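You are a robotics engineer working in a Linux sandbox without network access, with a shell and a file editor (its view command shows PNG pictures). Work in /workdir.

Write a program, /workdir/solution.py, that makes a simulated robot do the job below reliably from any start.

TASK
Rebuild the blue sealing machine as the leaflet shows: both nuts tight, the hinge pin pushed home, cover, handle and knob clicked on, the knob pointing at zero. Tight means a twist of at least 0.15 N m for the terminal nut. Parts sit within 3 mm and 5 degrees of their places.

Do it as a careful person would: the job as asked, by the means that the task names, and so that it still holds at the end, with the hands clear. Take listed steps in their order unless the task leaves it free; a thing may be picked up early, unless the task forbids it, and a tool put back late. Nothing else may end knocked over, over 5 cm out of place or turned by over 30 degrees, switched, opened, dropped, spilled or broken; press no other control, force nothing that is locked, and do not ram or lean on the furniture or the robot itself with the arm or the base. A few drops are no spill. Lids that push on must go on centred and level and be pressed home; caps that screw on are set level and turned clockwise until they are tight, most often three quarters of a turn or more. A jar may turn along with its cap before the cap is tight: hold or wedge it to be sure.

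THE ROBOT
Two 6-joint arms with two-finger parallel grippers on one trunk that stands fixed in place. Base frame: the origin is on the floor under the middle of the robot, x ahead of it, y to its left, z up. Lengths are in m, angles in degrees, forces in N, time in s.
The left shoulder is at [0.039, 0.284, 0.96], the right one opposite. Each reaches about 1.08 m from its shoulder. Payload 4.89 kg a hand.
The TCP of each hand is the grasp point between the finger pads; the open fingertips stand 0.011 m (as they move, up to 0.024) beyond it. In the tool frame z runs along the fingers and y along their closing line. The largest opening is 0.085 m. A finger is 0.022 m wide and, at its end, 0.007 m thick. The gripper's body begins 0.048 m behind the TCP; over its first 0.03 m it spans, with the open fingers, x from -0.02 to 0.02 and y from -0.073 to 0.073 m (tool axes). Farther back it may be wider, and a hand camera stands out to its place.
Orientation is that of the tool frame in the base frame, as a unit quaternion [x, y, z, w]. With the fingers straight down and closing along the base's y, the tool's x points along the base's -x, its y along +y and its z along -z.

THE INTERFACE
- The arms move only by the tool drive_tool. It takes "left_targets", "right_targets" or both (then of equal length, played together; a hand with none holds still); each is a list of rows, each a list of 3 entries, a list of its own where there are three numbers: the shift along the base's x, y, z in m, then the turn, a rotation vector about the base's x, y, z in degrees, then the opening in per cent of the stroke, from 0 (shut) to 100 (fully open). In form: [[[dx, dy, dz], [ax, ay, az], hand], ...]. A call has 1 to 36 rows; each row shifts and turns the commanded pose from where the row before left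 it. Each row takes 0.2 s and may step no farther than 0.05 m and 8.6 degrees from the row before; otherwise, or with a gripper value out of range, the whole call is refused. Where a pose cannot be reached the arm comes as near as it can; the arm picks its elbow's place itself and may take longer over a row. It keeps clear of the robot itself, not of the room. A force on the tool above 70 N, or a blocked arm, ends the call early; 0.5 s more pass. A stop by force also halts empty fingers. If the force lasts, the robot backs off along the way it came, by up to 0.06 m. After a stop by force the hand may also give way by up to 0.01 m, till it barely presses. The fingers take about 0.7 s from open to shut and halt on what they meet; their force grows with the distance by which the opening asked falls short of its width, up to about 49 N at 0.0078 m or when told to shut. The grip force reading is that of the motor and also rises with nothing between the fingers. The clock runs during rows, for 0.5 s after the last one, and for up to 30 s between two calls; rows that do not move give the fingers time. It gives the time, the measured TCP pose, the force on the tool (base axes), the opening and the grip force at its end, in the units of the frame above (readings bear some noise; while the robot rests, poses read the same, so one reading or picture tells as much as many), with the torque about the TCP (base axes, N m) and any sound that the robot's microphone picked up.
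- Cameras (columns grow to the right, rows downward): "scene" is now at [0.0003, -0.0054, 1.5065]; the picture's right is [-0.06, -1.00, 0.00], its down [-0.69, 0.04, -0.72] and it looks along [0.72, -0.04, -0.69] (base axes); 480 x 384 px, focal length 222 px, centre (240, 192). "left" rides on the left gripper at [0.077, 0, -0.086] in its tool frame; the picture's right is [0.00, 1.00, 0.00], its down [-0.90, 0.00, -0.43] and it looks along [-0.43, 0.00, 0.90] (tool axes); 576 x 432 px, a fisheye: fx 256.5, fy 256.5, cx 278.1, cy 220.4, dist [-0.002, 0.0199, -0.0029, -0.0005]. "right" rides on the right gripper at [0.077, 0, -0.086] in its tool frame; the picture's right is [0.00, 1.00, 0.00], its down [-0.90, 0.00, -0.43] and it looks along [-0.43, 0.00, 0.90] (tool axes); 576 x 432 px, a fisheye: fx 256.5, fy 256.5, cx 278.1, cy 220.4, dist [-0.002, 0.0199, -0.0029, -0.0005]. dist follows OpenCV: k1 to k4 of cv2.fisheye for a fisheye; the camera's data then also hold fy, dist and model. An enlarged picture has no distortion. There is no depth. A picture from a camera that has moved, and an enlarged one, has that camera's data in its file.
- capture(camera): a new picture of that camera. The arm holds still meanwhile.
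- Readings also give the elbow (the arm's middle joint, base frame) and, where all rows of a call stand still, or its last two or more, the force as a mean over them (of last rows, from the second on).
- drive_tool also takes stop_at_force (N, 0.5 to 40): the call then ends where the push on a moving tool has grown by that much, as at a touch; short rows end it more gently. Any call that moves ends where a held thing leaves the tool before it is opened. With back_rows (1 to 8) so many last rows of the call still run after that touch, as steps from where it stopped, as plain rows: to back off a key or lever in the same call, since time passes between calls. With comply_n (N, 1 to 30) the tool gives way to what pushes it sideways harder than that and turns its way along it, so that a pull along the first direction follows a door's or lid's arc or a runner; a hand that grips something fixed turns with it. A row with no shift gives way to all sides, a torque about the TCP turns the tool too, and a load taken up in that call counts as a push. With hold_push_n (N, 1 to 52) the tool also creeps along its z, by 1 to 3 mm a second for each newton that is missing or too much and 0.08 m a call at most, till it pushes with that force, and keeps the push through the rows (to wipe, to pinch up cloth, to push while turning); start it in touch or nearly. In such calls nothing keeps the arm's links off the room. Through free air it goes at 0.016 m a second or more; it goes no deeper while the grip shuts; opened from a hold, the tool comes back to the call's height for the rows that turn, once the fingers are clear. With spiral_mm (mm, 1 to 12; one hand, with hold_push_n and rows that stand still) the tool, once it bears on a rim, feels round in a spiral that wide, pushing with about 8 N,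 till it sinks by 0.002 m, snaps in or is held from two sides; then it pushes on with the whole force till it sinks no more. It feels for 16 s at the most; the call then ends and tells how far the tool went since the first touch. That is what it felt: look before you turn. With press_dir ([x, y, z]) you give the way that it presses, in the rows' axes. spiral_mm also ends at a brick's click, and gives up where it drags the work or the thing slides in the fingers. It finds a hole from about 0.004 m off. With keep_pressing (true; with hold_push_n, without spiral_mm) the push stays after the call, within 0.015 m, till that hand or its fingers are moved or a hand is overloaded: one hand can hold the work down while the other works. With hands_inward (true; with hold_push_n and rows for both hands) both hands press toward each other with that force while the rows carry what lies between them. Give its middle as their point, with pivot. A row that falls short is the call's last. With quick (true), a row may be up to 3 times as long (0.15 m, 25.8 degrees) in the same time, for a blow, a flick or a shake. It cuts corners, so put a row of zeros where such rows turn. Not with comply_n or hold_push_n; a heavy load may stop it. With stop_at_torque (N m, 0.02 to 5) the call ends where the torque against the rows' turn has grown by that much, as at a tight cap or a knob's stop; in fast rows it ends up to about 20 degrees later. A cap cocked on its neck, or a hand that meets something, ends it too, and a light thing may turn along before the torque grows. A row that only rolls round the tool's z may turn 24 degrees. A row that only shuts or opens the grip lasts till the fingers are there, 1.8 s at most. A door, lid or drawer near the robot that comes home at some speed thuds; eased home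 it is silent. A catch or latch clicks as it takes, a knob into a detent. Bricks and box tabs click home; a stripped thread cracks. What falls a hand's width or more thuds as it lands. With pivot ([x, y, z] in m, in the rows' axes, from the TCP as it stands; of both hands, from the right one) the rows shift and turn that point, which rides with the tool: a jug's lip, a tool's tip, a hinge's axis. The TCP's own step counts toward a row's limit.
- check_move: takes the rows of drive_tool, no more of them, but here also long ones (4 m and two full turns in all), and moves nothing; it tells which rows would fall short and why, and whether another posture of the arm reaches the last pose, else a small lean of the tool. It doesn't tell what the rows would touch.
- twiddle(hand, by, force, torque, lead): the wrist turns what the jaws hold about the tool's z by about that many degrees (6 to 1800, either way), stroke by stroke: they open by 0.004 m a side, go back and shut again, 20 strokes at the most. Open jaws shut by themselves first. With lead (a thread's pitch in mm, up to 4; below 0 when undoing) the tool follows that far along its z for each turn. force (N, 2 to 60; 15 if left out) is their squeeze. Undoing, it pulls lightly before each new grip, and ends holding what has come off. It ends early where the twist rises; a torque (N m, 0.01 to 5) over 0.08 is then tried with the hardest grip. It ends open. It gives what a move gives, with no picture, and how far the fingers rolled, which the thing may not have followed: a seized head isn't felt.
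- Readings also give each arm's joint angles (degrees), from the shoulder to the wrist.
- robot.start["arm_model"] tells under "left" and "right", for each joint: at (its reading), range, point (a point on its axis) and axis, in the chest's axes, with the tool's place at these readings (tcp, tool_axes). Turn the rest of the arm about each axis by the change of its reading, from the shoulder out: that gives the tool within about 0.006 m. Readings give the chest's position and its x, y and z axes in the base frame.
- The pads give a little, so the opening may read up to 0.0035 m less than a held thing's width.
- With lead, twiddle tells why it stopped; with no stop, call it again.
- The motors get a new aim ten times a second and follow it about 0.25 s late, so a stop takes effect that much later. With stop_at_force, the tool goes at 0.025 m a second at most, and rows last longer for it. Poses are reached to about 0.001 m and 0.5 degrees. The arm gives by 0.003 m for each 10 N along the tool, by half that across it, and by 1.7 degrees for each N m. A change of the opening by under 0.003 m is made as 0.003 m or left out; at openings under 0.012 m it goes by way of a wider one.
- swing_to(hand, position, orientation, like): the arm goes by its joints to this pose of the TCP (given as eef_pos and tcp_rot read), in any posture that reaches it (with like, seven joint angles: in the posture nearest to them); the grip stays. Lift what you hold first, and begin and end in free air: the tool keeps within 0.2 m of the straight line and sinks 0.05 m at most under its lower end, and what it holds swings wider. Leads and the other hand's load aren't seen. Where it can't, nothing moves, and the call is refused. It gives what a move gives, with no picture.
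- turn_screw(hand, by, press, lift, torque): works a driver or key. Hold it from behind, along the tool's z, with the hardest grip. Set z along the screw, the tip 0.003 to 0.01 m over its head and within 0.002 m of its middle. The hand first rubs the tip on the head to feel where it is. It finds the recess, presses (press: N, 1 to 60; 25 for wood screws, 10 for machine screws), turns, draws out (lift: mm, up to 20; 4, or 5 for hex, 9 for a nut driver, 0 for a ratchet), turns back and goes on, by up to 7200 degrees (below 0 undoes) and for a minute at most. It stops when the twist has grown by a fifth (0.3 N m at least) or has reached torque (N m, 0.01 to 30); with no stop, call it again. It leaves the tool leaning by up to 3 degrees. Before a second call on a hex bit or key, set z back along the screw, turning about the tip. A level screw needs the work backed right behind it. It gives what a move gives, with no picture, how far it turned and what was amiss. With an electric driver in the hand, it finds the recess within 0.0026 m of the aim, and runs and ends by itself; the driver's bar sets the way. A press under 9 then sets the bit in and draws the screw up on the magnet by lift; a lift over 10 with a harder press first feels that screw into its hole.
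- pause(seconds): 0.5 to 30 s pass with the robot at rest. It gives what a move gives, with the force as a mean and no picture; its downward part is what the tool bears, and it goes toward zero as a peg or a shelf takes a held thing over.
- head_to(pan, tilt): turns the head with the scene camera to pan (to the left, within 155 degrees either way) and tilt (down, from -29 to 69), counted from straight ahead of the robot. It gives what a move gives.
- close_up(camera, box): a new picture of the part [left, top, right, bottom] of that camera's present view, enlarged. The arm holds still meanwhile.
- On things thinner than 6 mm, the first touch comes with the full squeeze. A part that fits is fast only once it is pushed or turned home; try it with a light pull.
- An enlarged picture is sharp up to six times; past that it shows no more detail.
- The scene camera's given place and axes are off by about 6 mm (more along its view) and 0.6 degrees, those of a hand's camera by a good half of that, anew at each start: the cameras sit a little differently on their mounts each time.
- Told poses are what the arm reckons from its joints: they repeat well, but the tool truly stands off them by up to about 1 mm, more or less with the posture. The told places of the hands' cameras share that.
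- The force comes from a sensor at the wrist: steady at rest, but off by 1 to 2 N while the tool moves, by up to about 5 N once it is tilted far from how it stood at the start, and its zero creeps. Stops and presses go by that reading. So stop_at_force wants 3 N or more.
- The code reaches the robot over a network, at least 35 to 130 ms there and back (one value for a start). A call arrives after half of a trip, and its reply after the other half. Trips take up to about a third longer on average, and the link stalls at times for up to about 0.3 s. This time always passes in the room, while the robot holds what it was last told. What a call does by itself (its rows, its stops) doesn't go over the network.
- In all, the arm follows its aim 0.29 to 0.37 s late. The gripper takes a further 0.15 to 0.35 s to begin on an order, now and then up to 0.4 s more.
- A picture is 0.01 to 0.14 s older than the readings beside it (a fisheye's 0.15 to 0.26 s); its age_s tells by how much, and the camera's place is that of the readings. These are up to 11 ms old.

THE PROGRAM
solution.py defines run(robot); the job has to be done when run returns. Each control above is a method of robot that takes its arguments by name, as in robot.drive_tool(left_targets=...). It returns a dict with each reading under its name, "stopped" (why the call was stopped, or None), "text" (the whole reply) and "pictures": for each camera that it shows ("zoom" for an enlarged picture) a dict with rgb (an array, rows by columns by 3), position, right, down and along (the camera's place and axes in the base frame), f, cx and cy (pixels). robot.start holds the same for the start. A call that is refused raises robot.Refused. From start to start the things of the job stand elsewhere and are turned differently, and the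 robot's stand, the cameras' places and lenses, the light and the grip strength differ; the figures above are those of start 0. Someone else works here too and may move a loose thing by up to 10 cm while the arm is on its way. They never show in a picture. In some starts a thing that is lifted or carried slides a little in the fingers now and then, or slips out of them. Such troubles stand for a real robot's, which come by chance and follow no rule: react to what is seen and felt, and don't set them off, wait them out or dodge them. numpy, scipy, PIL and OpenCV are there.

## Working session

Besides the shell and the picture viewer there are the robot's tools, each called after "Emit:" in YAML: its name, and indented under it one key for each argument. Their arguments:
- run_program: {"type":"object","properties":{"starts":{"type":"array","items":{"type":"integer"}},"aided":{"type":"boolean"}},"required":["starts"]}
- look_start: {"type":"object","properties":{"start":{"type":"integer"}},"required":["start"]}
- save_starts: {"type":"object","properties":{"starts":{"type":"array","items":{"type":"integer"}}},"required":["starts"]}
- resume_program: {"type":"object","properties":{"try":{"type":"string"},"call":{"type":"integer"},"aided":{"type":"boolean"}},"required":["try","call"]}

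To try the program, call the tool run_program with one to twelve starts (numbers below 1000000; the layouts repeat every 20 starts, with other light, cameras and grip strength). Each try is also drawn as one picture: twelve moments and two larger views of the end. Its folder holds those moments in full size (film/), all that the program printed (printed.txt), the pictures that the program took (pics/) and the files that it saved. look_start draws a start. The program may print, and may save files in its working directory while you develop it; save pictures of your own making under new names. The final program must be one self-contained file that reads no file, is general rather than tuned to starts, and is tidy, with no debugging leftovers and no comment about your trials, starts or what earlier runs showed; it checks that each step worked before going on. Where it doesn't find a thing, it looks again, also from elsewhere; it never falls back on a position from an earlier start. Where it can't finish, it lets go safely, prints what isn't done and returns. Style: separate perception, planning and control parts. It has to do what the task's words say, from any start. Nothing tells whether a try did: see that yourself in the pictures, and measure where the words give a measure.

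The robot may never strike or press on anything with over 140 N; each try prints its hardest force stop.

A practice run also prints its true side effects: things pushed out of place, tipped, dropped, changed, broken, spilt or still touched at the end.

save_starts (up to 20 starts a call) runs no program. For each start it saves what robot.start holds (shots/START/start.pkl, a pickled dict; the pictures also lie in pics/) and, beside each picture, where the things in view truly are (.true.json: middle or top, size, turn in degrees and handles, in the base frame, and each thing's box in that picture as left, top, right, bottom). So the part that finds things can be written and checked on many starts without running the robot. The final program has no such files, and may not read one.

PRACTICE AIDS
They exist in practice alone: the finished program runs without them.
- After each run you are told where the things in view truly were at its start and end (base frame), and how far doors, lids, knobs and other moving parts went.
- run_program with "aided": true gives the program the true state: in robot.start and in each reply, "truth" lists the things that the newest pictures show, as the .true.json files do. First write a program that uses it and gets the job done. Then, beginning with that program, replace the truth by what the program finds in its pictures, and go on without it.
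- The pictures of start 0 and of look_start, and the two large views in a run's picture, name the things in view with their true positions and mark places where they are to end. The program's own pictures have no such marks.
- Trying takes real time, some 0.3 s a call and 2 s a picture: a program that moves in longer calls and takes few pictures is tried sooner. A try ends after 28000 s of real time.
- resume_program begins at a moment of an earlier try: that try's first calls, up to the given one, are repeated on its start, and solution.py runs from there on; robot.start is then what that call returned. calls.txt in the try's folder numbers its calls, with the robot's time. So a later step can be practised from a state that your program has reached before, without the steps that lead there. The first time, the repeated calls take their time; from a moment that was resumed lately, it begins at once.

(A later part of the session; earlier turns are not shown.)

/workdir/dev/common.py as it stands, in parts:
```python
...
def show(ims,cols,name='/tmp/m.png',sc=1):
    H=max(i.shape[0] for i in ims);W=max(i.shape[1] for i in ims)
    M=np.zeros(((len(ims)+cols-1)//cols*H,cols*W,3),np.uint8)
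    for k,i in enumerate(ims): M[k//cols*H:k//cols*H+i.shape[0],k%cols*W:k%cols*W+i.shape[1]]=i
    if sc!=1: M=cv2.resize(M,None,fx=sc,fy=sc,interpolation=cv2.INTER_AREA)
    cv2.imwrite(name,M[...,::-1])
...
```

```bash
cd /workdir; cat src/a_geometry.py src/b_solids.py src/c_models.py
```

```text
import itertools
from dataclasses import dataclass, field

import cv2
import numpy as np
from scipy.spatial.transform import Rotation

MM = 0.001
HANDS = ("left", "right")
X, Y, Z = np.eye(3)


# ======================================================================
# Geometry: a pose is a 4 x 4 matrix, lengths are in m, angles in degrees
# ======================================================================

def unit(v):
    v = np.asarray(v, float)
    return v / np.maximum(np.linalg.norm(v, axis=-1, keepdims=True), 1e-12)


def pose(position=(0, 0, 0), rotation=None):
    matrix = np.eye(4)
    matrix[:3, 3] = position
    if rotation is not None:
        matrix[:3, :3] = rotation
    return matrix


def shift(x=0.0, y=0.0, z=0.0):
    return pose((x, y, z))


def turn(axis, degrees):
    return pose(rotation=cv2.Rodrigues(np.radians(degrees) * np.asarray(axis, float))[0])


def inverse(matrix):
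    return pose(-matrix[:3, :3].T @ matrix[:3, 3], matrix[:3, :3].T)


def apply(matrix, points):
    return np.asarray(points, float) @ matrix[:3, :3].T + matrix[:3, 3]


def nudge(step):
    """The pose of a small step: a shift in m, then a rotation vector in radians."""
    return pose(step[:3], cv2.Rodrigues(np.asarray(step[3:], float))[0])


def step_of(matrix):
    """The reverse of nudge."""
    return np.r_[matrix[:3, 3], Rotation.from_matrix(matrix[:3, :3]).as_rotvec()]


def apart(a, b):
    """The distance and the angle between two poses."""
    step = step_of(inverse(a) @ b)
    return np.linalg.norm(step[:3]), np.degrees(np.linalg.norm(step[3:]))


def heading(matrix):
    return np.degrees(np.arctan2(matrix[1, 0], matrix[0, 0]))


def wrap(degrees):
    return (degrees + 180.0) % 360.0 - 180.0


def moved(matrix, offset):
    """The same pose shifted along the base's axes."""
    return pose(offset) @ matrix


# ======================================================================
# Shapes: boxes and cylinders, their outlines and what a ray meets
# ======================================================================

@dataclass
class Solid:
    """A box, or a cylinder along its own z. Its edges count in a fit by their weight."""
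    round: bool
    at: np.ndarray
    half: np.ndarray
    paint: str
    bevel: float = 0.0
    weight: float = 1.0

    def placed(self, frame, weight=None):
        return Solid(self.round, frame @ self.at, self.half, self.paint, self.bevel,
                     self.weight if weight is None else weight)

    def distance(self, points):
        """Signed distance of points from the surface."""
        local = (points - self.at[:3, 3]) @ self.at[:3, :3]
        if self.round:
            out = np.stack([np.hypot(local[..., 0], local[..., 1]) - self.half[0],
                            np.abs(local[..., 2]) - self.half[2]], -1)
        else:
            out = np.abs(local) - self.half
        return np.linalg.norm(np.maximum(out, 0), axis=-1) + np.minimum(out.max(-1), 0)

    def hit(self, eye, rays):
        """How far each ray goes until it enters (inf if never), and the surface's normal there."""
        start = (eye - self.at[:3, 3]) @ self.at[:3, :3]
        way = rays @ self.at[:3, :3]
        way = np.where(np.abs(way) < 1e-9, 1e-9, way)
        middle, spread = -start / way, self.half / np.abs(way)
        near, far = middle - spread, middle + spread
        if self.round:
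            a = way[:, 0] ** 2 + way[:, 1] ** 2
            b = way[:, :2] @ start[:2]
            square = b * b - a * (start[:2] @ start[:2] - self.half[0] ** 2)
            root = np.sqrt(np.maximum(square, 0))
            near[:, :2] = np.where(square > 0, (-b - root) / a, np.inf)[:, None]
            far[:, :2] = ((-b + root) / a)[:, None]
        enter = near.max(1)
        met = (enter < far.min(1)) & (enter > 0)
        normals = np.eye(3)[near.argmax(1)]
        if self.round:
            wall = met & (normals[:, 2] == 0)
            normals[wall] = unit((start + enter[wall, None] * way[wall]) * (X + Y))
        return np.where(met, enter, np.inf), normals @ self.at[:3, :3].T

    def edges(self, eye, spacing):
        """Points, with tangents, on the edges that face the eye."""
        eye = (eye - self.at[:3, 3]) @ self.at[:3, :3]
        core = self.half - self.bevel
        lines = []
        if self.round:
            count = int(np.clip(2 * np.pi * core[0] / spacing, 20, 90))
            angle = (np.arange(count) + 0.5) * 2 * np.pi / count
            out = np.c_[np.cos(angle), np.sin(angle), 0 * angle]
            for sign in (-1, 1):
                lines.append((out * core[0] + sign * core[2] * Z, np.cross(Z, out), out, sign * Z + 0 * out))
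            away = np.hypot(eye[0], eye[1])
            if away > self.half[0] and core[2] > MM:
                along = _spaced(core[2], spacing)[:, None] * Z
                for sign in (-1, 1):
                    angle = np.arctan2(eye[1], eye[0]) + sign * np.arccos(self.half[0] / away)
                    sides = [np.array([np.cos(angle + a), np.sin(angle + a), 0]) + 0 * along for a in (-0.5, 0, 0.5)]
                    lines.append((along + sides[1] * core[0], Z + 0 * along, sides[0], sides[2]))
        else:
            for k, (a, b, c) in enumerate(((X, Y, Z), (Y, Z, X), (Z, X, Y))):
                along = _spaced(core[k], spacing)[:, None] * a
                for s, t in itertools.product((-1, 1), repeat=2):
                    lines.append((along + (s * b + t * c) * core, a + 0 * along, s * b + 0 * along, t * c + 0 * along))
        points, tangents, first, second = (np.concatenate(column) for column in zip(*lines))
        sight = eye - points
        seen = [(face * sight).sum(1) > self.bevel for face in (first, second)]
        rim = seen[0] != seen[1]
        keep = rim | (seen[0] & seen[1] & (self.bevel < 0.8 * MM))
        corner = unit(first + second)
        side = unit(np.cross(tangents, sight))
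        side *= np.sign((side * corner).sum(1))[:, None]
        points = points + self.bevel * np.where(rim[:, None], side, corner)
        return apply(self.at, points[keep]), tangents[keep] @ self.at[:3, :3].T


def _spaced(half, spacing):
    count = int(np.clip(2 * half / spacing, 0 if half < MM else 2, 60))
    return ((np.arange(count) + 0.5) / max(count, 1) * 2 - 1) * half


def box(x, y, z, paint, bevel=0.0, weight=1.0):
    """A box from its spans in mm."""
    spans = np.array([x, y, z], float) * MM
    return Solid(False, pose(spans.mean(1)), np.abs(spans[:, 1] - spans[:, 0]) / 2, paint, bevel * MM, weight)


def post(x, y, z, diameter, paint, bevel=0.0, weight=1.0):
    """An upright cylinder, in mm."""
    half = np.array([diameter, diameter, z[1] - z[0]]) * MM / 2
    return Solid(True, shift(x * MM, y * MM, np.mean(z) * MM), half, paint, bevel * MM, weight)


def rod(x, y, z, diameter, paint, bevel=0.0, weight=1.0):
    """A cylinder that lies along y, in mm."""
    half = np.array([diameter, diameter, y[1] - y[0]]) * MM / 2
    return Solid(True, shift(x * MM, np.mean(y) * MM, z * MM) @ turn(X, -90), half, paint, bevel * MM, weight)


def placed(solids, frame, weight=None):
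    return [solid.placed(frame, weight) for solid in solids]


def cast(solids, eye, rays):
    """For each ray: the distance to the first solid, that solid's number (-1 for none) and its normal."""
    depth = np.full(len(rays), np.inf)
    index = np.full(len(rays), -1)
    face = np.zeros((len(rays), 3))
    for number, solid in enumerate(solids):
        reach, side = solid.hit(eye, rays)
        nearer = reach < depth - 1e-6
        depth[nearer], index[nearer], face[nearer] = reach[nearer], number, side[nearer]
    return depth, index, face


@dataclass
class Outline:
    """Visible edge points of a shape, in the shape's frame."""
    points: np.ndarray
    tangents: np.ndarray
    weights: np.ndarray
    owners: np.ndarray


def outline(solids, eye, spacing, others=()):
    """The edges of solids that the eye sees, where the others do not hide them."""
    rows = []
    for number, solid in enumerate(solids):
        if solid.weight > 0:
            points, tangents = solid.edges(eye, spacing)
            rows.append((points, tangents, np.full(len(points), solid.weight), np.full(len(points), number)))
    points, tangents, weights, owners = (np.concatenate(column) for column in zip(*rows))
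    sight = points - eye
    reach = np.linalg.norm(sight, axis=1)
    side = unit(np.cross(tangents, sight))
    scene = list(solids) + list(others)
    paints = np.array([solid.paint for solid in scene] + [""])
    (depth_a, solid_a, face_a), (depth_b, solid_b, face_b) = (
        cast(scene, eye, unit(sight + sign * 0.25 * MM * side)) for sign in (-1, 1))
    own = (solid_a == owners) | (solid_b == owners)
    hidden = ((solid_a != owners) & (depth_a < reach - MM)) | ((solid_b != owners) & (depth_b < reach - MM))
    level = np.abs(np.minimum(depth_a, 9) - np.minimum(depth_b, 9)) < 2 * MM
    flush = np.abs((face_a * face_b).sum(1)) > 0.95
    seam = (paints[solid_a] == paints[solid_b]) & flush & level & (solid_a != solid_b)
    keep = own & ~hidden & ~seam
    return Outline(points[keep], tangents[keep], weights[keep], owners[keep])


# ======================================================================
# Models of the machine, its parts, their rests and the gripper (in mm)
# The body's x runs toward the hinge, its y from the dial to the back.
# ======================================================================

DECK, LINE, MIDDLE = 49.3, 16.1, -27.0
STUDS = (-110.0, 56.0)
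SHAFT = (-30.0, -30.9)
HINGE = (110.0, 92.3)
CHEEK = 19.6
SIDES = (-1, 1)


def span(centre, near, far, side):
    return centre + side * near, centre + side * far


BODY = [
    box((-134.4, 134.4), (-54.5, 54.5), (3.2, DECK), "blue", 3.0, 0.3),
    *(box(span(MIDDLE, -63.6, 63.6, 1), span(LINE, 8.4, 10.6, s), (DECK, DECK + 3.9), "steel") for s in SIDES),
    *(box(span(MIDDLE, 61.4, 63.6, s), span(LINE, -8.4, 8.4, 1), (DECK, DECK + 3.9), "steel") for s in SIDES),
    *(post(x, LINE, (DECK, DECK + 12.1), 16.1, "white") for x in STUDS),
    *(post(x, LINE, (DECK, DECK + 29.3), 4.8, "brass", 1.2) for x in STUDS),
    post(*SHAFT, (DECK - 2, DECK + 8.7), 5.9, "steel"),
    *(box((97.0, 128.7), span(LINE, 13.55, CHEEK, s), (DECK - 2, 103.0), "blue", 0.5) for s in SIDES),
    box((97.0, 127.7), span(LINE, -13.55, 13.55, 1), (DECK - 2, 82.6), "blue", 0.5),
    box((123.3, 127.7), span(LINE, -13.55, 13.55, 1), (80.0, 92.8), "blue", 0.5),
    *(rod(HINGE[0], span(LINE, CHEEK - 0.05, CHEEK + 0.05, s), HINGE[1], 7.2, "hole", 0, 0.5) for s in SIDES),
]

KNOB = [
    post(0, 0, (0, 16.1), 24.0, "white", 1.5),
    box((-1.2, 1.2), (-11.2, -1.3), (16.1, 16.3), "black"),
]

BAR = [box((-60, 60), (-7, 7), (0, 11.6), "cream", 0.5)]

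STRIP = [
    box((-74, 74), (-2.5, 2.5), (0.3, 1.1), "steel"),
    *(box(span(0, 74, 92, s), (-7.9, 7.9), (0.2, 3.8), "brass", 0.3) for s in SIDES),
    *(post(83 * s, 0, (3.8, 3.85), 6.3, "hole") for s in SIDES),
]

NUT = [
    post(0, 0, (4.1, 12.4), 23.2, "black", 0.5),
    post(0, 0, (0, 4.1), 14.0, "black", 0.3, 0.0),
    post(0, 0, (12.4, 12.45), 5.8, "hole", 0, 0.5),
]

COVER = [
    box((-58, 58), (-13.4, 13.4), (14.0, 15.8), "tan", 0.3),
    *(box((-58, 58), span(0, 11.3, 13.4, s), (0, 14.0), "tan", 0.3) for s in SIDES),
]

PEGS = (-104.5, -68.5)
ARM = [
    box((-121.3, 100.9), (-12.8, 12.8), (18.1, 35.6), "blue", 1.5),
    box((100.9, 120.3), (-12.9, 12.9), (18.1, 35.6), "blue", 0.3),
    box((-81.3, 35.6), (-10.9, 10.9), (6.1, 18.1), "steel", 0.3),
    box((-81.3, 35.6), (-10.8, 10.8), (0, 6.1), "red", 0.3),
    *(post(x, 0, (33, 40.8), 6.9, "steel") for x in PEGS),
    *(rod(110.25, span(0, 12.85, 12.95, s), 27.0, 6.6, "hole") for s in SIDES),
]

PIN = [
    rod(0, (-32.0, -13.7), 0, 16.0, "red", 1.5),
    rod(0, (-16.0, 27.0), 0, 6.0, "steel"),
    rod(0, (27.0, 32.0), 0, 2.5, "steel", 1.0, 0.0),
]

HANDLE = [
    box((-33.8, 33.8), (-17.8, 17.8), (6.6, 14.8), "black", 2.5),
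    box((-33.8, 33.8), (-17.8, 17.8), (0, 6.6), "black", 0.5),
]

STRIP_REST = [
    box((-75, 75), (-20, 20), (0, 4), "tan", 0.3),
    *(box(span(0, 45, 55, s), (-20, 20), (4, 16), "tan", 0.3) for s in SIDES),
]

PIN_REST = [
    box((-20, 20), (-37.5, 37.5), (0, 5), "tan", 0.3),
    *(box(span(0, 3, 11, s), span(y, -4, 4, 1), (5, 27), "tan", 0.3) for s in SIDES for y in (-6, 22)),
]

# The leaflet's frame lies under the middle of its lower edge; its y points back.
LEAFLET = [box((-210, 210), (0, 3), (0, 297), "white").placed(turn(X, -27))]

FULL_GAP = 0.0853
CAMERA_IN_TOOL = pose((0.077, 0, -0.086), turn(Y, -25.5)[:3, :3] @ turn(Z, 90)[:3, :3])
FINGERS_DOWN = turn(Y, 180)


def fingertip(gap):
    """How far the fingertips stand beyond the TCP; their links swing on an arc."""
    return np.sqrt(0.0575 ** 2 - (0.037 - (FULL_GAP - gap) / 2) ** 2) - 0.0327


def finger_pads(gap):
    """The two pads with their round corners, in the tool's frame."""
    inner, tip, solids = gap / 2 / MM, fingertip(gap) / MM, []
    for s in SIDES:
        for near, far, paint in ((0, 1.5, "black"), (1.5, 6.6, "grey")):
            y = sorted(span(0, inner + near, inner + far, s))
            solids += [box((-11, 11), y, (tip - 37.2, tip - 5.3), paint),
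                       box((-5.7, 5.7), y, (tip - 6.3, tip), paint),
                       *(rod(5.7 * t, y, tip - 5.3, 10.6, paint) for t in SIDES)]
    return solids


def finger_links(gap):
    """Rough bounds of what carries the pads, in the tool's frame."""
    inner, tip = gap / 2 / MM, fingertip(gap) / MM
    solids = [box((-28, 28), (-40, 40), (-120, -50), "black", 0, 0)]
    for s in SIDES:
        solids += [box((-8.5, 8.5), span(0, inner + 6.6, inner + 15, s), (tip - 45, tip - 9), "black", 0, 0),
                   box((-13, 13), span(0, inner + 1.6, inner + 38, s), (tip - 60, tip - 38), "black", 0, 0),
                   box((-20, 20), span(0, min(inner, 25) + 1, inner + 38, s), (-80, tip - 55), "black", 0, 0)]
    return solids


def gripper_blinds(gap):
    """What the gripper hides from a camera, with a little to spare."""
    inner, tip = gap / 2 / MM, fingertip(gap) / MM
    pads = [box((-11.6, 11.6), span(0, inner + 0.2, inner + 7.6, s), (tip - 38, tip + 0.3), "black") for s in SIDES]
    return pads + finger_links(gap)


@dataclass
class Grip:
    """One way to take a part: the width between the pads, and where and how they may lie on it (mm)."""
    width: float
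    floor: float
    yaws: tuple = (0, 180)
    spots: tuple = (0,)
    lean: float = 30
    cost: float = 0.0


@dataclass
class Part:
    """A part: its shape, its seats on the body, the turns that leave it alike, and its grips."""
    name: str
    solids: list
    seats: list
    alike: list
    grips: list
    entry: float
    raised: float = 0.0
    way_in: np.ndarray = field(default_factory=lambda: -Z)


def seat(x, y, z):
    return shift(x * MM, y * MM, z * MM)


ALL_ROUND = tuple(range(0, 360, 15))
ONE_WAY = [np.eye(4)]
EITHER_END = [np.eye(4), turn(Z, 180)]
ARM_SEAT = seat(HINGE[0] - 110.25, LINE, HINGE[1] - 27.0)

PARTS = {part.name: part for part in (
    Part("knob", KNOB, [seat(*SHAFT, DECK + 1)], ONE_WAY, [Grip(24, 2.5, ALL_ROUND)], 9 * MM),
    Part("bar", BAR, [seat(MIDDLE, LINE, DECK)], EITHER_END, [Grip(14, 4.5, spots=(0, -20, 20))], 4 * MM),
    Part("strip", STRIP, [seat(MIDDLE, LINE, DECK + 12)], EITHER_END,
         [Grip(5, -3.5, spots=(0, -15, 15, -28, 28), lean=20)], 17.5 * MM, 16 * MM),
    Part("nut", NUT, [seat(x, LINE, DECK + 16) for x in STUDS], [turn(Z, a) for a in ALL_ROUND],
         [Grip(23, 2.0, ALL_ROUND)], 13.5 * MM),
    Part("cover", COVER, [seat(MIDDLE, LINE, DECK)], EITHER_END, [Grip(26.8, 3.5, spots=(0, -15, 15))], 13.5 * MM),
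    Part("arm", ARM, [ARM_SEAT], ONE_WAY, [Grip(25.6, 17.0, spots=(15, 0, 30, 45, -15))], 20 * MM),
    Part("pin", PIN, [seat(HINGE[0], LINE - CHEEK + 13.7, HINGE[1])], [turn(Y, a) for a in range(-60, 61, 10)],
         [Grip(16, -7.5, (90, 270))], 46 * MM, 25.4 * MM, Y),
    Part("handle", HANDLE, [ARM_SEAT @ seat(np.mean(PEGS), 0, 35.6)], EITHER_END,
         [Grip(35.6, 2.5, spots=(0, -10, 10)), Grip(67.6, 2.5, (90, 270), cost=2.0)], 6.5 * MM),
)}
```

```bash
cd /workdir; cat src/d_fit.py; cat dev/common.py dev/kin.py dev/xlib.py dev/e6.py dev/mont.py
```

```text
# ======================================================================
# Perception: pictures, and the fit of a shape's edges to them
# ======================================================================

class View:
    """A picture with its camera's pose, and the solids that may stand in front of what is sought."""

    def __init__(self, picture, correction=None, blinds=()):
        self.rgb = np.asarray(picture["rgb"])
        axes = np.c_[picture["right"], picture["down"], picture["along"]]
        self.told = pose(picture["position"], Rotation.from_matrix(axes).as_matrix())
        self.camera = self.told if correction is None else self.told @ correction
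        self.focal = float(picture["f"])
        self.centre = np.array([picture["cx"], picture["cy"]], float)
        self.lens = picture.get("dist") if picture.get("model") == "fisheye" else None
        self.size = np.array(self.rgb.shape[1::-1])
        self.blinds = list(blinds)
        self._tones = {}

    @property
    def eye(self):
        return self.camera[:3, 3]

    def project(self, points):
        return project(self.camera, self.focal, self.centre, self.lens, points)

    def shows(self, pixels, margin=2):
        return ((pixels > margin) & (pixels < self.size - 1 - margin)).all(-1)

    def pixel_size(self, point):
        return np.linalg.norm(point - self.eye) / self.focal

    def tones(self, blur):
        """Lightness and two colour channels, scaled so that shade counts less than paint."""
        if blur not in self._tones:
            light = np.log(cv2.GaussianBlur(self.rgb.astype(np.float32), (0, 0), blur) + 25)
            mix = np.array([[0.33, 0.34, 0.33], [0.8, 0.0, -0.8], [-0.5, 1.0, -0.5]], np.float32)
            self._tones[blur] = cv2.transform(light, mix)
        return self._tones[blur]


def project(camera, focal, centre, lens, points):
    local = (np.asarray(points) - camera[:3, 3]) @ camera[:3, :3]
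    if lens is None:
        return local[..., :2] / np.maximum(local[..., 2:], 1e-4) * focal + centre - 0.5
    radius = np.maximum(np.linalg.norm(local[..., :2], axis=-1, keepdims=True), 1e-9)
    angle = np.arctan2(radius, local[..., 2:])
    bent = angle * (1 + sum(k * angle ** (2 * n + 2) for n, k in enumerate(lens)))
    return local[..., :2] / radius * bent * focal + centre - 0.5


def sample(image, pixels):
    """The image's values at an array of pixel positions."""
    flat = np.asarray(pixels, np.float32).reshape(-1, 2)
    width = 4096
    grid = np.resize(flat, (-(-len(flat) // width), width, 2))
    values = cv2.remap(image, grid, None, cv2.INTER_LINEAR, borderMode=cv2.BORDER_REPLICATE)
    return values.reshape((-1,) + image.shape[2:])[:len(flat)].reshape(pixels.shape[:-1] + image.shape[2:])


@dataclass
class Matches:
    """Edge points of a shape, each paired with the edge found across it in one view."""
    view: View
    points: np.ndarray
    normals: np.ndarray
    found: np.ndarray
    weights: np.ndarray
    worth: np.ndarray
    owners: np.ndarray

    def errors(self, at):
        """How far each point lies from its found edge, in pixels."""
        return ((self.view.project(apply(at, self.points)) - self.found) * self.normals).sum(1)

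    def slopes(self, at):
        """The errors' change for a step of the shape in its own frame."""
        errors = self.errors(at)
        return np.stack([(self.errors(at @ nudge(step)) - errors) / 1e-5 for step in np.eye(6) * 1e-5], 1)


def seen_outline(view, solids, at, spacing=7):
    """A shape's outline in a view, with the pixels of its points and their normals there."""
    back = inverse(at)
    edges = outline(solids, apply(back, view.eye), spacing * view.pixel_size(at[:3, 3]), placed(view.blinds, back))
    pixels = view.project(apply(at, edges.points))
    along = unit(view.project(apply(at, edges.points + 1e-4 * edges.tangents)) - pixels)
    return edges, pixels, np.c_[-along[:, 1], along[:, 0]]


def match_edges(view, solids, at, reach):
    """Look across every visible edge point, as far as reach (m), for an edge in the picture."""
    edges, pixels, normals = seen_outline(view, solids, at)
    inside = view.shows(pixels, 4)
    pixels, normals = pixels[inside], normals[inside]
    span = float(np.clip(reach / view.pixel_size(at[:3, 3]), 2.5, 40))
    offsets = np.arange(-np.ceil(span) - 2, np.ceil(span) + 3)
    along = np.c_[normals[:, 1], -normals[:, 0]]
    line = pixels[:, None] + offsets[:, None] * normals[:, None]
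    if not len(line):
        return Matches(view, edges.points[:0], normals, pixels, np.zeros(0), np.zeros(0), edges.owners[:0])
    tones = view.tones(0.8 if span < 8 else 1.4)
    profile = sum(sample(tones, line + slide * along[:, None]) for slide in (-2, 0, 2)) / 3
    rise = np.linalg.norm(profile[:, 2:] - profile[:, :-2], axis=2) / 2
    before, here, after = rise[:, :-2], rise[:, 1:-1], rise[:, 2:]
    offsets = offsets[2:-2]
    merit = np.where((here >= before) & (here > after), np.sqrt(here), 0) * np.exp(-(offsets / span) ** 2)
    pick = np.arange(len(line)), merit.argmax(1)
    bend = np.minimum(before[pick] - 2 * here[pick] + after[pick], -1e-9)
    across = offsets[pick[1]] + np.clip(0.5 * (before[pick] - after[pick]) / bend, -0.5, 0.5)
    clarity = np.clip((here[pick] - 0.008) / 0.02, 0, 1) * (merit[pick] > 0)
    worth = edges.weights[inside]
    return Matches(view, edges.points[inside], normals, pixels + across[:, None] * normals,
                   clarity * worth, worth, edges.owners[inside])


@dataclass
class Fit:
    """A fitted pose, the share of the outline that was found in place, and the pose's information matrix."""
    at: np.ndarray
    support: float
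    count: float
    information: np.ndarray


def spread(shifts, turns):
    """The information matrix of a pose known to these deviations (mm, degrees) in its own frame."""
    deviations = np.r_[np.broadcast_to(shifts, 3) * MM, np.radians(np.broadcast_to(turns, 3))]
    return np.diag(1 / deviations ** 2)


def fit_shape(views, solids, start, belief, reaches=(3 * MM, 1.5 * MM, 0.7 * MM, 0.4 * MM), expected=None):
    """Move a shape until its edges lie on those of the views. belief ties it to the expected pose."""
    at, expected = start, start if expected is None else expected
    information, support, count = belief, 0.0, 0.0
    for reach in reaches:
        batches = [match_edges(view, solids, at, reach) for view in views]
        for narrowing in (1.0, 0.7, 0.5, 0.4):
            information = belief.copy()
            pull = belief @ step_of(inverse(at) @ expected)
            support = count = 0.0
            for matches in batches:
                pixel = matches.view.pixel_size(at[:3, 3])
                scale = max(narrowing * reach / pixel, 1.2)
                errors, slopes = matches.errors(at), matches.slopes(at)
                weights = matches.weights * np.maximum(1 - (errors / (1.6 * scale)) ** 2, 0) ** 2
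                support += weights.sum()
                count += matches.worth.sum()
                weights = weights / (4 * scale ** 2)
                information += slopes.T @ (slopes * weights[:, None])
                pull -= slopes.T @ (errors * weights)
            at = at @ nudge(np.linalg.solve(information, pull))
    return Fit(at, support / max(count, 1e-9), count, information)


import pickle,sys,glob,json,time,os
for f in sorted(glob.glob('/workdir/src/*.py')): exec(compile(open(f).read(),f,'exec'))
np.set_printoptions(suppress=True,precision=2,linewidth=200)
def overlay(view,solids,at,sc=1,im=None,col=(255,0,0)):
    if im is None: im=cv2.resize(view.rgb,None,fx=sc,fy=sc,interpolation=cv2.INTER_CUBIC)
    e,px,n=seen_outline(view,solids,at,5)
    for p,w in zip(px,e.weights):
        if np.abs(p).max()<5000: cv2.circle(im,tuple(np.round(((p+.5)*sc-.5)*16).astype(int)),12,col if w>=.5 else (255,255,0),-1,cv2.LINE_AA,4)
    return im
def show(ims,cols,name='/tmp/m.png',sc=1):
    H=max(i.shape[0] for i in ims);W=max(i.shape[1] for i in ims)
    M=np.zeros(((len(ims)+cols-1)//cols*H,cols*W,3),np.uint8)
    for k,i in enumerate(ims): M[k//cols*H:k//cols*H+i.shape[0],k%cols*W:k%cols*W+i.shape[1]]=i
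    if sc!=1: M=cv2.resize(M,None,fx=sc,fy=sc,interpolation=cv2.INTER_AREA)
    cv2.imwrite(name,M[...,::-1])
def loadpic(f):
    p=json.load(open(f[:-4]+'.json')); p['rgb']=cv2.imread(f)[...,::-1].copy(); return p
def tip_of(gap): return 0.011+np.sqrt(0.0575**2-(0.037-(0.0853-gap)/2)**2)-0.044
def rough_blinds(gap):
    g=gap*500; t=tip_of(gap)*1000; out=[box((-30,30),(-45,45),(-120,-48),'black')]
    for s in (-1,1):
        out+=[box((-12,12),sorted((s*(g-1),s*(g+9))),(t-40,t+1),'black'),box((-14,14),sorted((s*(g+3),s*(g+18))),(t-50,t-14),'black'),box((-20,20),sorted((s*(g-3),s*(g+32))),(-70,t-38),'black')]
    return out
def logtool(l): return pose(l['pos'],Rotation.from_quat(l['quat']).as_matrix())
def bundle(groups,model,P,B,mount,free,reaches,mount_sig=(5,.6),view_sig=(.3,.03),B_sig=(20,3),psig=3,blinds=rough_blinds,verbose=True):
    """groups: list of lists of log entries sharing a pose. P dict of params (mm); mount: hand->4x4 camera-frame correction"""
    P=dict(P); P0=dict(P); names=list(free); nP=len(names); G=len(groups)
    dv=[np.eye(4) for g in groups]; mount=dict(mount); B0=B.copy(); m0=dict(mount)
    views=[[View(l['pic'],None,placed(blinds(l['gap']),logtool(l))) for l in g] for g in groups]
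    for reach in reaches:
        S=model(P); Sd=[model({**P,n:P[n]+.01}) for n in names]
        N=nP+6+12+6*G; H=np.zeros((N,N)); r=np.zeros(N); st=[]
        for gi,g in enumerate(groups):
            h=g[0]['hand']; hi=HANDS.index(h)
            for v in views[gi]:
                v.camera=v.told@mount[h]@dv[gi]
                m=match_edges(v,S,B,reach)
                if len(m.points)<5: continue
                e=m.errors(B); J=np.zeros((len(e),N)); JB=m.slopes(B); J[:,nP:nP+6]=JB
                cam=v.camera.copy()
                for k in range(6):
                    v.camera=cam@nudge(np.eye(6)[k]*1e-5); d=(m.errors(B)-e)/1e-5
                    J[:,nP+6+6*hi+k]=d; J[:,nP+18+6*gi+k]=d
                v.camera=cam; pts=m.points.copy()
                for k in range(nP):
                    q=pts.copy()
                    for o in np.unique(m.owners):
                        a,b=S[o],Sd[k][o]; w=m.owners==o
                        q[w]=apply(b.at,apply(inverse(a.at),pts[w])/a.half*b.half)
                    m.points=q; J[:,k]=(m.errors(B)-e)/.01
                m.points=pts
                sc=max(.6*reach/v.pixel_size(B[:3,3]),1.2)
                w=m.weights*np.maximum(1-(e/1.6/sc)**2,0)**2
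                st.append((w.sum(),m.worth.sum(),(w*e*e).sum())); w=w/(4*sc*sc)
                H+=J.T@(J*w[:,None]); r-=J.T@(e*w)
        def prior(i,info,cur):
            n=len(cur); H[i:i+n,i:i+n]+=info; r[i:i+n]-=info@cur
        if nP: prior(0,np.eye(nP)/psig**2,np.array([P[n]-P0[n] for n in names]))
        prior(nP,spread(*B_sig),step_of(inverse(B0)@B))
        for hi,h in enumerate(HANDS): prior(nP+6+6*hi,spread(*mount_sig),step_of(inverse(m0[h])@mount[h]))
        for gi in range(G): prior(nP+18+6*gi,spread(*view_sig),step_of(dv[gi]))
        x=np.linalg.solve(H,r)
        for k,n in enumerate(names): P[n]+=x[k]
        B=B@nudge(x[nP:nP+6])
        for hi,h in enumerate(HANDS): mount[h]=mount[h]@nudge(x[nP+6+6*hi:][:6])
        for gi in range(G): dv[gi]=dv[gi]@nudge(x[nP+18+6*gi:][:6])
    st=np.sum(st,0); sd=np.sqrt(np.diag(np.linalg.inv(H)))
    if verbose:
        print('support %.2f rms %.2f px'%(st[0]/st[1],np.sqrt(st[2]/st[0])))
        print(' '.join('%s=%.2f(%.2f)'%(n,P[n],sd[k]) for k,n in enumerate(names)))
    return P,B,mount,dv,views
U=np.r_[[1000]*3,[57.3]*3]
class Kinematics:
    """Closed-form joint angles of one arm, elbow up and wrist as at the start."""

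    def __init__(self, start, hand):
        model = start["arm_model"][hand]
        points = np.array(model["point"]) + start["chest position"]
        axes = np.array(model["axis"])
        tcp = np.array(model["tcp"]) + start["chest position"]
        across = axes[1]
        in_plane = lambda v: np.linalg.norm(v - (v @ across) * across)
        self.base = points[0]
        self.side = -axes[0][2]
        self.upper = in_plane(points[3] - points[1])
        self.fore = in_plane(points[4] - points[3])
        self.offset = (points[5] - self.base) @ across
        self.neck = abs((tcp - points[5]) @ axes[5])
        self.hand = abs((tcp - points[5]) @ axes[6])
        self.limits = np.delete(np.array(model["range"]), 2, axis=0)

    def solve(self, tool):
        along = tool[:3, 2]
        wrist = tool[:3, 3] - self.hand * along - self.base
        radius = np.hypot(wrist[0], wrist[1])
        if radius < 2 * abs(self.offset):
            return None
        pan = np.arctan2(wrist[1], wrist[0]) - np.arcsin(self.offset / radius)
        ahead = np.array([np.cos(pan), np.sin(pan), 0.0])
        across = np.array([-ahead[1], ahead[0], 0.0])
        neck = unit(np.cross(along, across))
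        end = wrist - self.neck * neck
        out, up = end @ ahead, end[2]
        cosine = (out ** 2 + up ** 2 - self.upper ** 2 - self.fore ** 2) / (2 * self.upper * self.fore)
        if abs(cosine) >= 1:
            return None
        elbow = np.arccos(cosine)
        lift = np.arctan2(out, up) - np.arctan2(self.fore * np.sin(elbow), self.upper + self.fore * cosine)
        pitch = lift + elbow + np.pi / 2 - np.arctan2(neck @ ahead, neck[2])
        swing = np.arccos(-self.side * (along @ across))
        roll = self.side * np.arctan2(-(tool[:3, 1] @ neck), -(tool[:3, 0] @ neck))
        return np.degrees([-self.side * pan, lift, elbow, pitch, swing, roll])
import numpy as np, cv2, pickle
from scipy.spatial.transform import Rotation as Rot
def unit(v):
    v=np.asarray(v,float); return v/np.linalg.norm(v)
def Rz(d): return Rot.from_euler('z',d,degrees=True).as_matrix()
def Ry(d): return Rot.from_euler('y',d,degrees=True).as_matrix()
def Rx(d): return Rot.from_euler('x',d,degrees=True).as_matrix()
DOWN=np.diag([-1.,1,-1])
CAMP=np.array([0.077,0,-0.086]); CAMA=unit([-0.43,0,0.903])
class X_:
    def __init__(s,robot):
        s.r=robot; s.last=robot.start; s.open={'left':100,'right':100}
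    def pose(s,h):
        return np.array(s.last[h+'_eef_pos']), Rot.from_quat(s.last[h+'_tcp_rot']).as_matrix()
    def go(s,h,p,R=None,op=None,step=0.04,**kw):
        p0,R0=s.pose(h)
        if R is None: R=R0
        if op is not None: s.open[h]=op
        dp=np.asarray(p)-p0; rv=Rot.from_matrix(R@R0.T).as_rotvec(degrees=True)
        n=int(max(1,np.ceil(np.linalg.norm(dp)/step),np.ceil(np.linalg.norm(rv)/8)))
        rows=[[list(dp/n),list(rv/n),s.open[h]]]*n
        while rows:
            s.last=s.r.drive_tool(**{h+'_targets':rows[:36]},**kw); rows=rows[36:]
        p1,R1=s.pose(h)
        e=np.linalg.norm(p1-p)
        if e>0.002 or s.last['stopped']: print('go',h,np.round(p,4),'err',round(e,4),s.last['stopped'])
        return s.last
    def campose(s,target,dist,yaw,pitch):
        # pitch: camera's angle from straight down, looking along heading yaw
        R=Rz(yaw)@Ry(-(pitch-25.5))@DOWN
        c=np.asarray(target)-dist*(R@CAMA)
        return c-R@CAMP,R
    def zoom(s,h,target,half,name=None):
        p,R=s.pose(h); c=p+R@CAMP
        a=R@CAMA; r=R[:,1]; d=np.cross(a,r)
        v=np.asarray(target)-c; x,y,z=v@r,v@d,v@a
        th=np.arctan2(np.hypot(x,y),z); k=256.5*th/max(1e-9,np.hypot(x,y))
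        u,w=278+k*x,220+k*y; hw=256.5*half/np.linalg.norm(v)
        box=[int(max(0,u-hw)),int(max(0,w-hw*.75)),int(min(576,u+hw)),int(min(432,w+hw*.75))]
        o=s.r.close_up(camera=h,box=box)
        return o
def run(robot):
    x=X_(robot); log=dict(cal=[],scene=[])
    for h,s in (('left',1),('right',-1)):
        x.go(h,[0.36,0.40*s,1.10],DOWN)
    for op in (100,65):
        x.last=robot.drive_tool(left_targets=[[[0,0,0],[0,0,0],op]]*4,right_targets=[[[0,0,0],[0,0,0],op]]*4)
        x.last=r=robot.pause(seconds=0.6)
        for h in HANDS:
            w=125 if op==100 else 95
            o=robot.close_up(camera=h,box=[278-w,230,278+w,350])
            log['cal'].append(dict(hand=h,pic=o['pictures']['zoom'],pos=r[h+'_eef_pos'],quat=r[h+'_tcp_rot'],gap=r[h+'_finger_gap']))
    o=robot.capture(camera='scene'); log['full']=o['pictures']['scene']; v=View(o['pictures']['scene'])
    T={t['name']:t for t in robot.start['truth']}
    b=T['sealing machine body']; B=shift(b['centre'][0],b['centre'][1],0.73)@turn(Z,b['yaw'])
    if B[:3,1]@B[:3,3]<0: B=B@turn(Z,180)
    for k in (0,-1,1):
        P=apply(B,[[k*0.3+a,c,0] for a in (-.19,.19) for c in (-.27,.24)]); px=v.project(P)
        lo,hi=np.maximum(px.min(0),0),np.minimum(px.max(0),v.size)
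        o=robot.close_up(camera='scene',box=[int(lo[0]),int(lo[1]),int(hi[0]),int(hi[1])]); log['scene'].append(o['pictures']['zoom']); 
        for t in o['truth']: T[t['name']+('%.3f'%t['centre'][0] if 'nut' in t['name'] else '')]=t
    log['T']=T
    pickle.dump(log,open('log.pkl','wb'))
import sys,cv2,numpy as np
# usage: mont.py out cols scale rot files...
out,cols,sc,rot=sys.argv[1],int(sys.argv[2]),float(sys.argv[3]),int(sys.argv[4])
ims=[]
for f in sys.argv[5:]:
    im=cv2.imread(f)
    if rot: im=cv2.rotate(im,cv2.ROTATE_180)
    if sc!=1: im=cv2.resize(im,None,fx=sc,fy=sc,interpolation=cv2.INTER_AREA if sc<1 else cv2.INTER_CUBIC)
    im=im.copy(); cv2.putText(im,'/'.join(f.split('/')[-3::2])[-28:-4],(3,12),0,0.4,(0,255,255),1)
    ims.append(im)
H=max(i.shape[0] for i in ims);W=max(i.shape[1] for i in ims)
rows=(len(ims)+cols-1)//cols
M=np.zeros((rows*H,cols*W,3),np.uint8)
for k,i in enumerate(ims): M[k//cols*H:k//cols*H+i.shape[0],k%cols*W:k%cols*W+i.shape[1]]=i
cv2.imwrite(out,M)
```

```bash
cd /workdir; python -c "
import pickle,json
d=pickle.load(open('runs/008_start0/log.pkl','rb'))
for k,t in d['T'].items(): print(k, {a:b for a,b in t.items() if a not in('name','box')})
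s=pickle.load(open('shots/0/start.pkl','rb'))
print(s.keys()); print(s['text'][:1500])
"; ls runs/008_start0 runs/008_start0/*; ls start0/pics
```

```text
sealing machine body {'centre': [0.792, -0.039, 0.781], 'size': [0.27, 0.11, 0.103], 'yaw': -85.0, 'tilt': 0, 'foot_top_z': [0.73, 0.833]}
insulating bar {'centre': [0.679, 0.139, 0.736], 'size': [0.12, 0.014, 0.012], 'yaw': -93.0, 'tilt': 0, 'foot_top_z': [0.73, 0.742]}
heating strip {'centre': [0.66, -0.048, 0.748], 'size': [0.184, 0.016, 0.004], 'yaw': -93.0, 'tilt': 0, 'foot_top_z': [0.746, 0.75]}
pressing arm {'centre': [0.7, -0.304, 0.751], 'size': [0.242, 0.026, 0.042], 'yaw': -88.0, 'tilt': 0, 'foot_top_z': [0.73, 0.772]}
hinge pin {'centre': [0.777, -0.258, 0.755], 'size': [0.016, 0.064, 0.016], 'yaw': -110.0, 'tilt': 9, 'foot_top_z': [0.746, 0.764]}
terminal nut {'centre': [0.795, 0.145, 0.736], 'size': [0.023, 0.023, 0.013], 'yaw': 72.0, 'tilt': 0, 'foot_top_z': [0.73, 0.743]}
strip cover {'centre': [0.715, 0.279, 0.738], 'size': [0.116, 0.027, 0.016], 'yaw': -115.0, 'tilt': 0, 'foot_top_z': [0.73, 0.746]}
arm handle {'centre': [0.886, 0.225, 0.737], 'size': [0.068, 0.036, 0.015], 'yaw': 77.0, 'tilt': 0, 'foot_top_z': [0.73, 0.745]}
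timer knob {'centre': [0.914, -0.321, 0.738], 'size': [0.024, 0.024, 0.016], 'yaw': -123.0, 'tilt': 0, 'foot_top_z': [0.73, 0.746]}
strip rest {'centre': [0.66, -0.048, 0.738], 'size': [0.15, 0.04, 0.016], 'yaw': -93.0, 'tilt': 0, 'foot_top_z': [0.73, 0.746]}
pin rest {'centre': [0.777, -0.259, 0.743], 'size': [0.04, 0.075, 0.027], 'yaw': -110.0, 'tilt': 0, 'foot_top_z': [0.73, 0.757]}
terminal nut0.802 {'centre': [0.802, 0.303, 0.736], 'size': [0.023, 0.023, 0.013], 'yaw': -9.0, 'tilt': 0, 'foot_top_z': [0.73, 0.743]}
terminal nut0.795 {'centre': [0.795, 0.145, 0.736], 'size': [0.023, 0.023, 0.013], 'yaw': 72.0, 'tilt': 0, 'foot_top_z': [0.73, 0.743]}
dict_keys(['stopped', 'text', 'time', 'left_eef_pos', 'left_tcp_rot', 'left_force', 'left_torque', 'left_finger_gap', 'left_grasp_force', 'left_joint angles', 'left_elbow', 'right_eef_pos', 'right_tcp_rot', 'right_force', 'right_torque', 'right_finger_gap', 'right_grasp_force', 'right_joint angles', 'right_elbow', 'chest position', 'chest axes', 'head pan, tilt', 'pictures', 'arm_model'])
time: 0.0
left_eef_pos: [0.621, 0.197, 1.0751]
left_tcp_rot: [0.0, 1.0, 0.0, 0.001]
left_force: [0.0, 0.0, 0.0]
left_torque: [0.0, 0.0, 0.0]
left_finger_gap: 0.0853
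left_grasp_force: 0.0
left_joint angles: [8.9, 13.7, 0.0, 84.6, 98.3, 90.1, 8.9]
left_elbow: [0.1579, 0.398, 1.3731]
right_eef_pos: [0.5117, -0.2294, 1.0903]
right_tcp_rot: [0.001, 1.0, 0.0, -0.001]
right_force: [0.0, 0.0, 0.0]
right_torque: [0.0, 0.0, 0.0]
right_finger_gap: 0.0853
right_grasp_force: 0.1
right_joint angles: [7.0, -2.2, 0.0, 99.9, 97.5, 90.0, 7.1]
right_elbow: [0.0431, -0.4148, 1.3852]
chest position: [0.0, 0.0, 0.96]
chest axes: [[1.0, 0.0, 0.0], [0.0, 1.0, 0.0], [0.0, 0.0, 1.0]]
head pan, tilt: [-3.6, 43.9]
runs/008_start0/calls.txt
runs/008_start0/film.png
runs/008_start0/log.pkl
runs/008_start0/printed.txt
runs/008_start0/solution.py

runs/008_start0:
calls.txt
film
film.png
log.pkl
pics
printed.txt
solution.py

runs/008_start0/film:
00_0s.png
01_0s.png
02_6s.png
03_6s.png
04_6s.png
05_6s.png
06_11s.png
07_11s.png
08_11s.png
09_11s.png
10_11s.png
11_11s.png

runs/008_start0/pics:
000_left.json
000_left.png
000_right.json
000_right.png
000_scene.json
000_scene.png
006_zoom.json
006_zoom.png
007_zoom.json
007_zoom.png
010_zoom.json
010_zoom.png
011_zoom.json
011_zoom.png
012_scene.json
012_scene.png
013_zoom.json
013_zoom.png
014_zoom.json
014_zoom.png
015_zoom.json
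015_zoom.png
000_left.json
000_left.png
000_right.json
000_right.png
000_scene.json
000_scene.png
```

```bash
cd /workdir; python - <<'E'
exec(open('dev/common.py').read())
d=pickle.load(open('runs/008_start0/log.pkl','rb'))
print([p['rgb'].shape for p in d['scene']])
show([d['full']['rgb']]+[p['rgb'] for p in d['scene']],2)
E
```

```text
[(384, 480, 3), (384, 480, 3), (384, 480, 3)]
```

View /tmp/m.png

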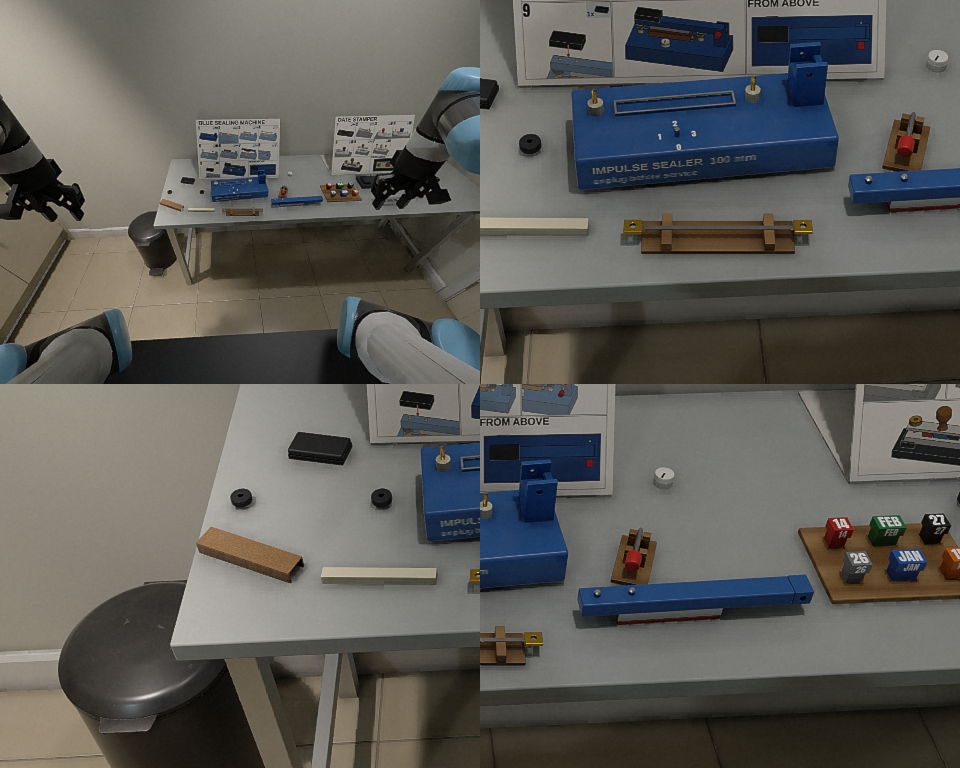

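```bash
cd /workdir; ls runs/002_start0/pics/*.png runs/003_start0/pics/*.png runs/004_start0/pics/*.png; cat dev/e1.py dev/e2.py | head -50
```

```text
runs/002_start0/pics/000_left.png
runs/002_start0/pics/000_right.png
runs/002_start0/pics/000_scene.png
runs/002_start0/pics/001_zoom.png
runs/002_start0/pics/002_zoom.png
runs/002_start0/pics/003_zoom.png
runs/002_start0/pics/004_zoom.png
runs/002_start0/pics/005_zoom.png
runs/002_start0/pics/006_left.png
runs/003_start0/pics/000_left.png
runs/003_start0/pics/000_right.png
runs/003_start0/pics/000_scene.png
runs/003_start0/pics/003_left.png
runs/003_start0/pics/004_zoom.png
runs/003_start0/pics/005_zoom.png
runs/003_start0/pics/006_zoom.png
runs/003_start0/pics/007_zoom.png
runs/003_start0/pics/008_zoom.png
runs/003_start0/pics/009_zoom.png
runs/003_start0/pics/010_zoom.png
runs/003_start0/pics/011_zoom.png
runs/003_start0/pics/012_zoom.png
runs/004_start0/pics/000_left.png
runs/004_start0/pics/000_right.png
runs/004_start0/pics/000_scene.png
runs/004_start0/pics/003_left.png
runs/004_start0/pics/004_zoom.png
runs/004_start0/pics/005_zoom.png
runs/004_start0/pics/006_zoom.png
runs/004_start0/pics/009_left.png
runs/004_start0/pics/010_zoom.png
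runs/004_start0/pics/011_zoom.png
runs/004_start0/pics/012_zoom.png
runs/004_start0/pics/015_zoom.png
runs/004_start0/pics/018_zoom.png
runs/004_start0/pics/021_zoom.png
runs/004_start0/pics/024_zoom.png
runs/004_start0/pics/027_zoom.png
runs/004_start0/pics/030_zoom.png
runs/004_start0/pics/033_zoom.png
runs/004_start0/pics/036_zoom.png
runs/004_start0/pics/039_zoom.png
runs/004_start0/pics/042_zoom.png
runs/004_start0/pics/047_zoom.png
runs/004_start0/pics/049_zoom.png
runs/004_start0/pics/053_zoom.png
runs/004_start0/pics/055_zoom.png
runs/004_start0/pics/059_zoom.png
runs/004_start0/pics/061_zoom.png
def run(robot):
    x=X(robot)
    T={t['name']:t for t in robot.start['truth']} if isinstance(robot.start['truth'],list) else None
    print(robot.start['truth'] if T is None else list(T.values())[0])
    # leaflet
    x.go('right',[0.5,-0.45,1.09])
    p,R=x.campose([0.97,-0.02,0.87],0.30,0,55); x.go('left',p,R)
    robot.capture(camera='left')
    for r in range(3):
        for c in range(3):
            x.zoom('left',[0.92+0.035*r,-0.02+0.13*(c-1),0.78+0.075*r],0.085,'leaf')
def run(robot):
    x=X(robot)
    T={t['name']:t for t in robot.start['truth']}
    b=T['sealing machine body']; B=np.array(b['centre']); B[2]=0.73; RB=Rz(b['yaw'])
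    L=lambda *v: B+RB@np.array(v)
    x.go('right',[0.5,-0.45,1.09])
    for pitch,yaw,d in [(0,5,0.24),(50,5,0.24)]:
        p,R=x.campose(L(0,0,0.06),d,yaw,pitch); x.go('left',p,R)
        robot.capture(camera='left')
        for v in [(-0.09,0.015,0.06),(-0.01,-0.015,0.06),(0.09,0.015,0.07)]:
            x.zoom('left',L(*v),0.055,'body')
    x.go('left',[0.6,0.2,1.0],DOWN)
    for n,h in [('insulating bar',0.07),('strip cover',0.07),('terminal nut',0.025),('arm handle',0.045),('heating strip',0.1)]:
        c=np.array(T[n]['centre'])
        for pitch,yaw,d in [(5,0,0.2),(50,-35,0.22)]:
            if n=='heating strip' and pitch>10: d=0.27; pitch=40
            p,R=x.campose(c,d,yaw,pitch); x.go('left',p,R)
            x.zoom('left',c,h,n)
        x.go('left',p+[0,0,0.08])
    x.go('left',[0.6,0.3,1.0],DOWN)
    for n,h in [('pressing arm',0.13),('hinge pin',0.05),('timer knob',0.025)]:
        c=np.array(T[n]['centre'])
        for pitch,yaw,d in [(5,0,0.2),(55,-45,0.22)]:
            if n=='timer knob' and pitch<10: pitch=25
            if n=='pressing arm' and pitch>10: yaw=0; pitch=60
            p,R=x.campose(c,d,yaw,pitch); x.go('right',p,R)
            x.zoom('right',c,h,n)
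        x.go('right',p+[0,0,0.08])
```

```bash
cd /workdir; python dev/mont.py /tmp/m.png 3 0.8 0 runs/003_start0/pics/0{06,05,04,09,08,07,12,11,10}_zoom.png
```

```text
(no output)
```

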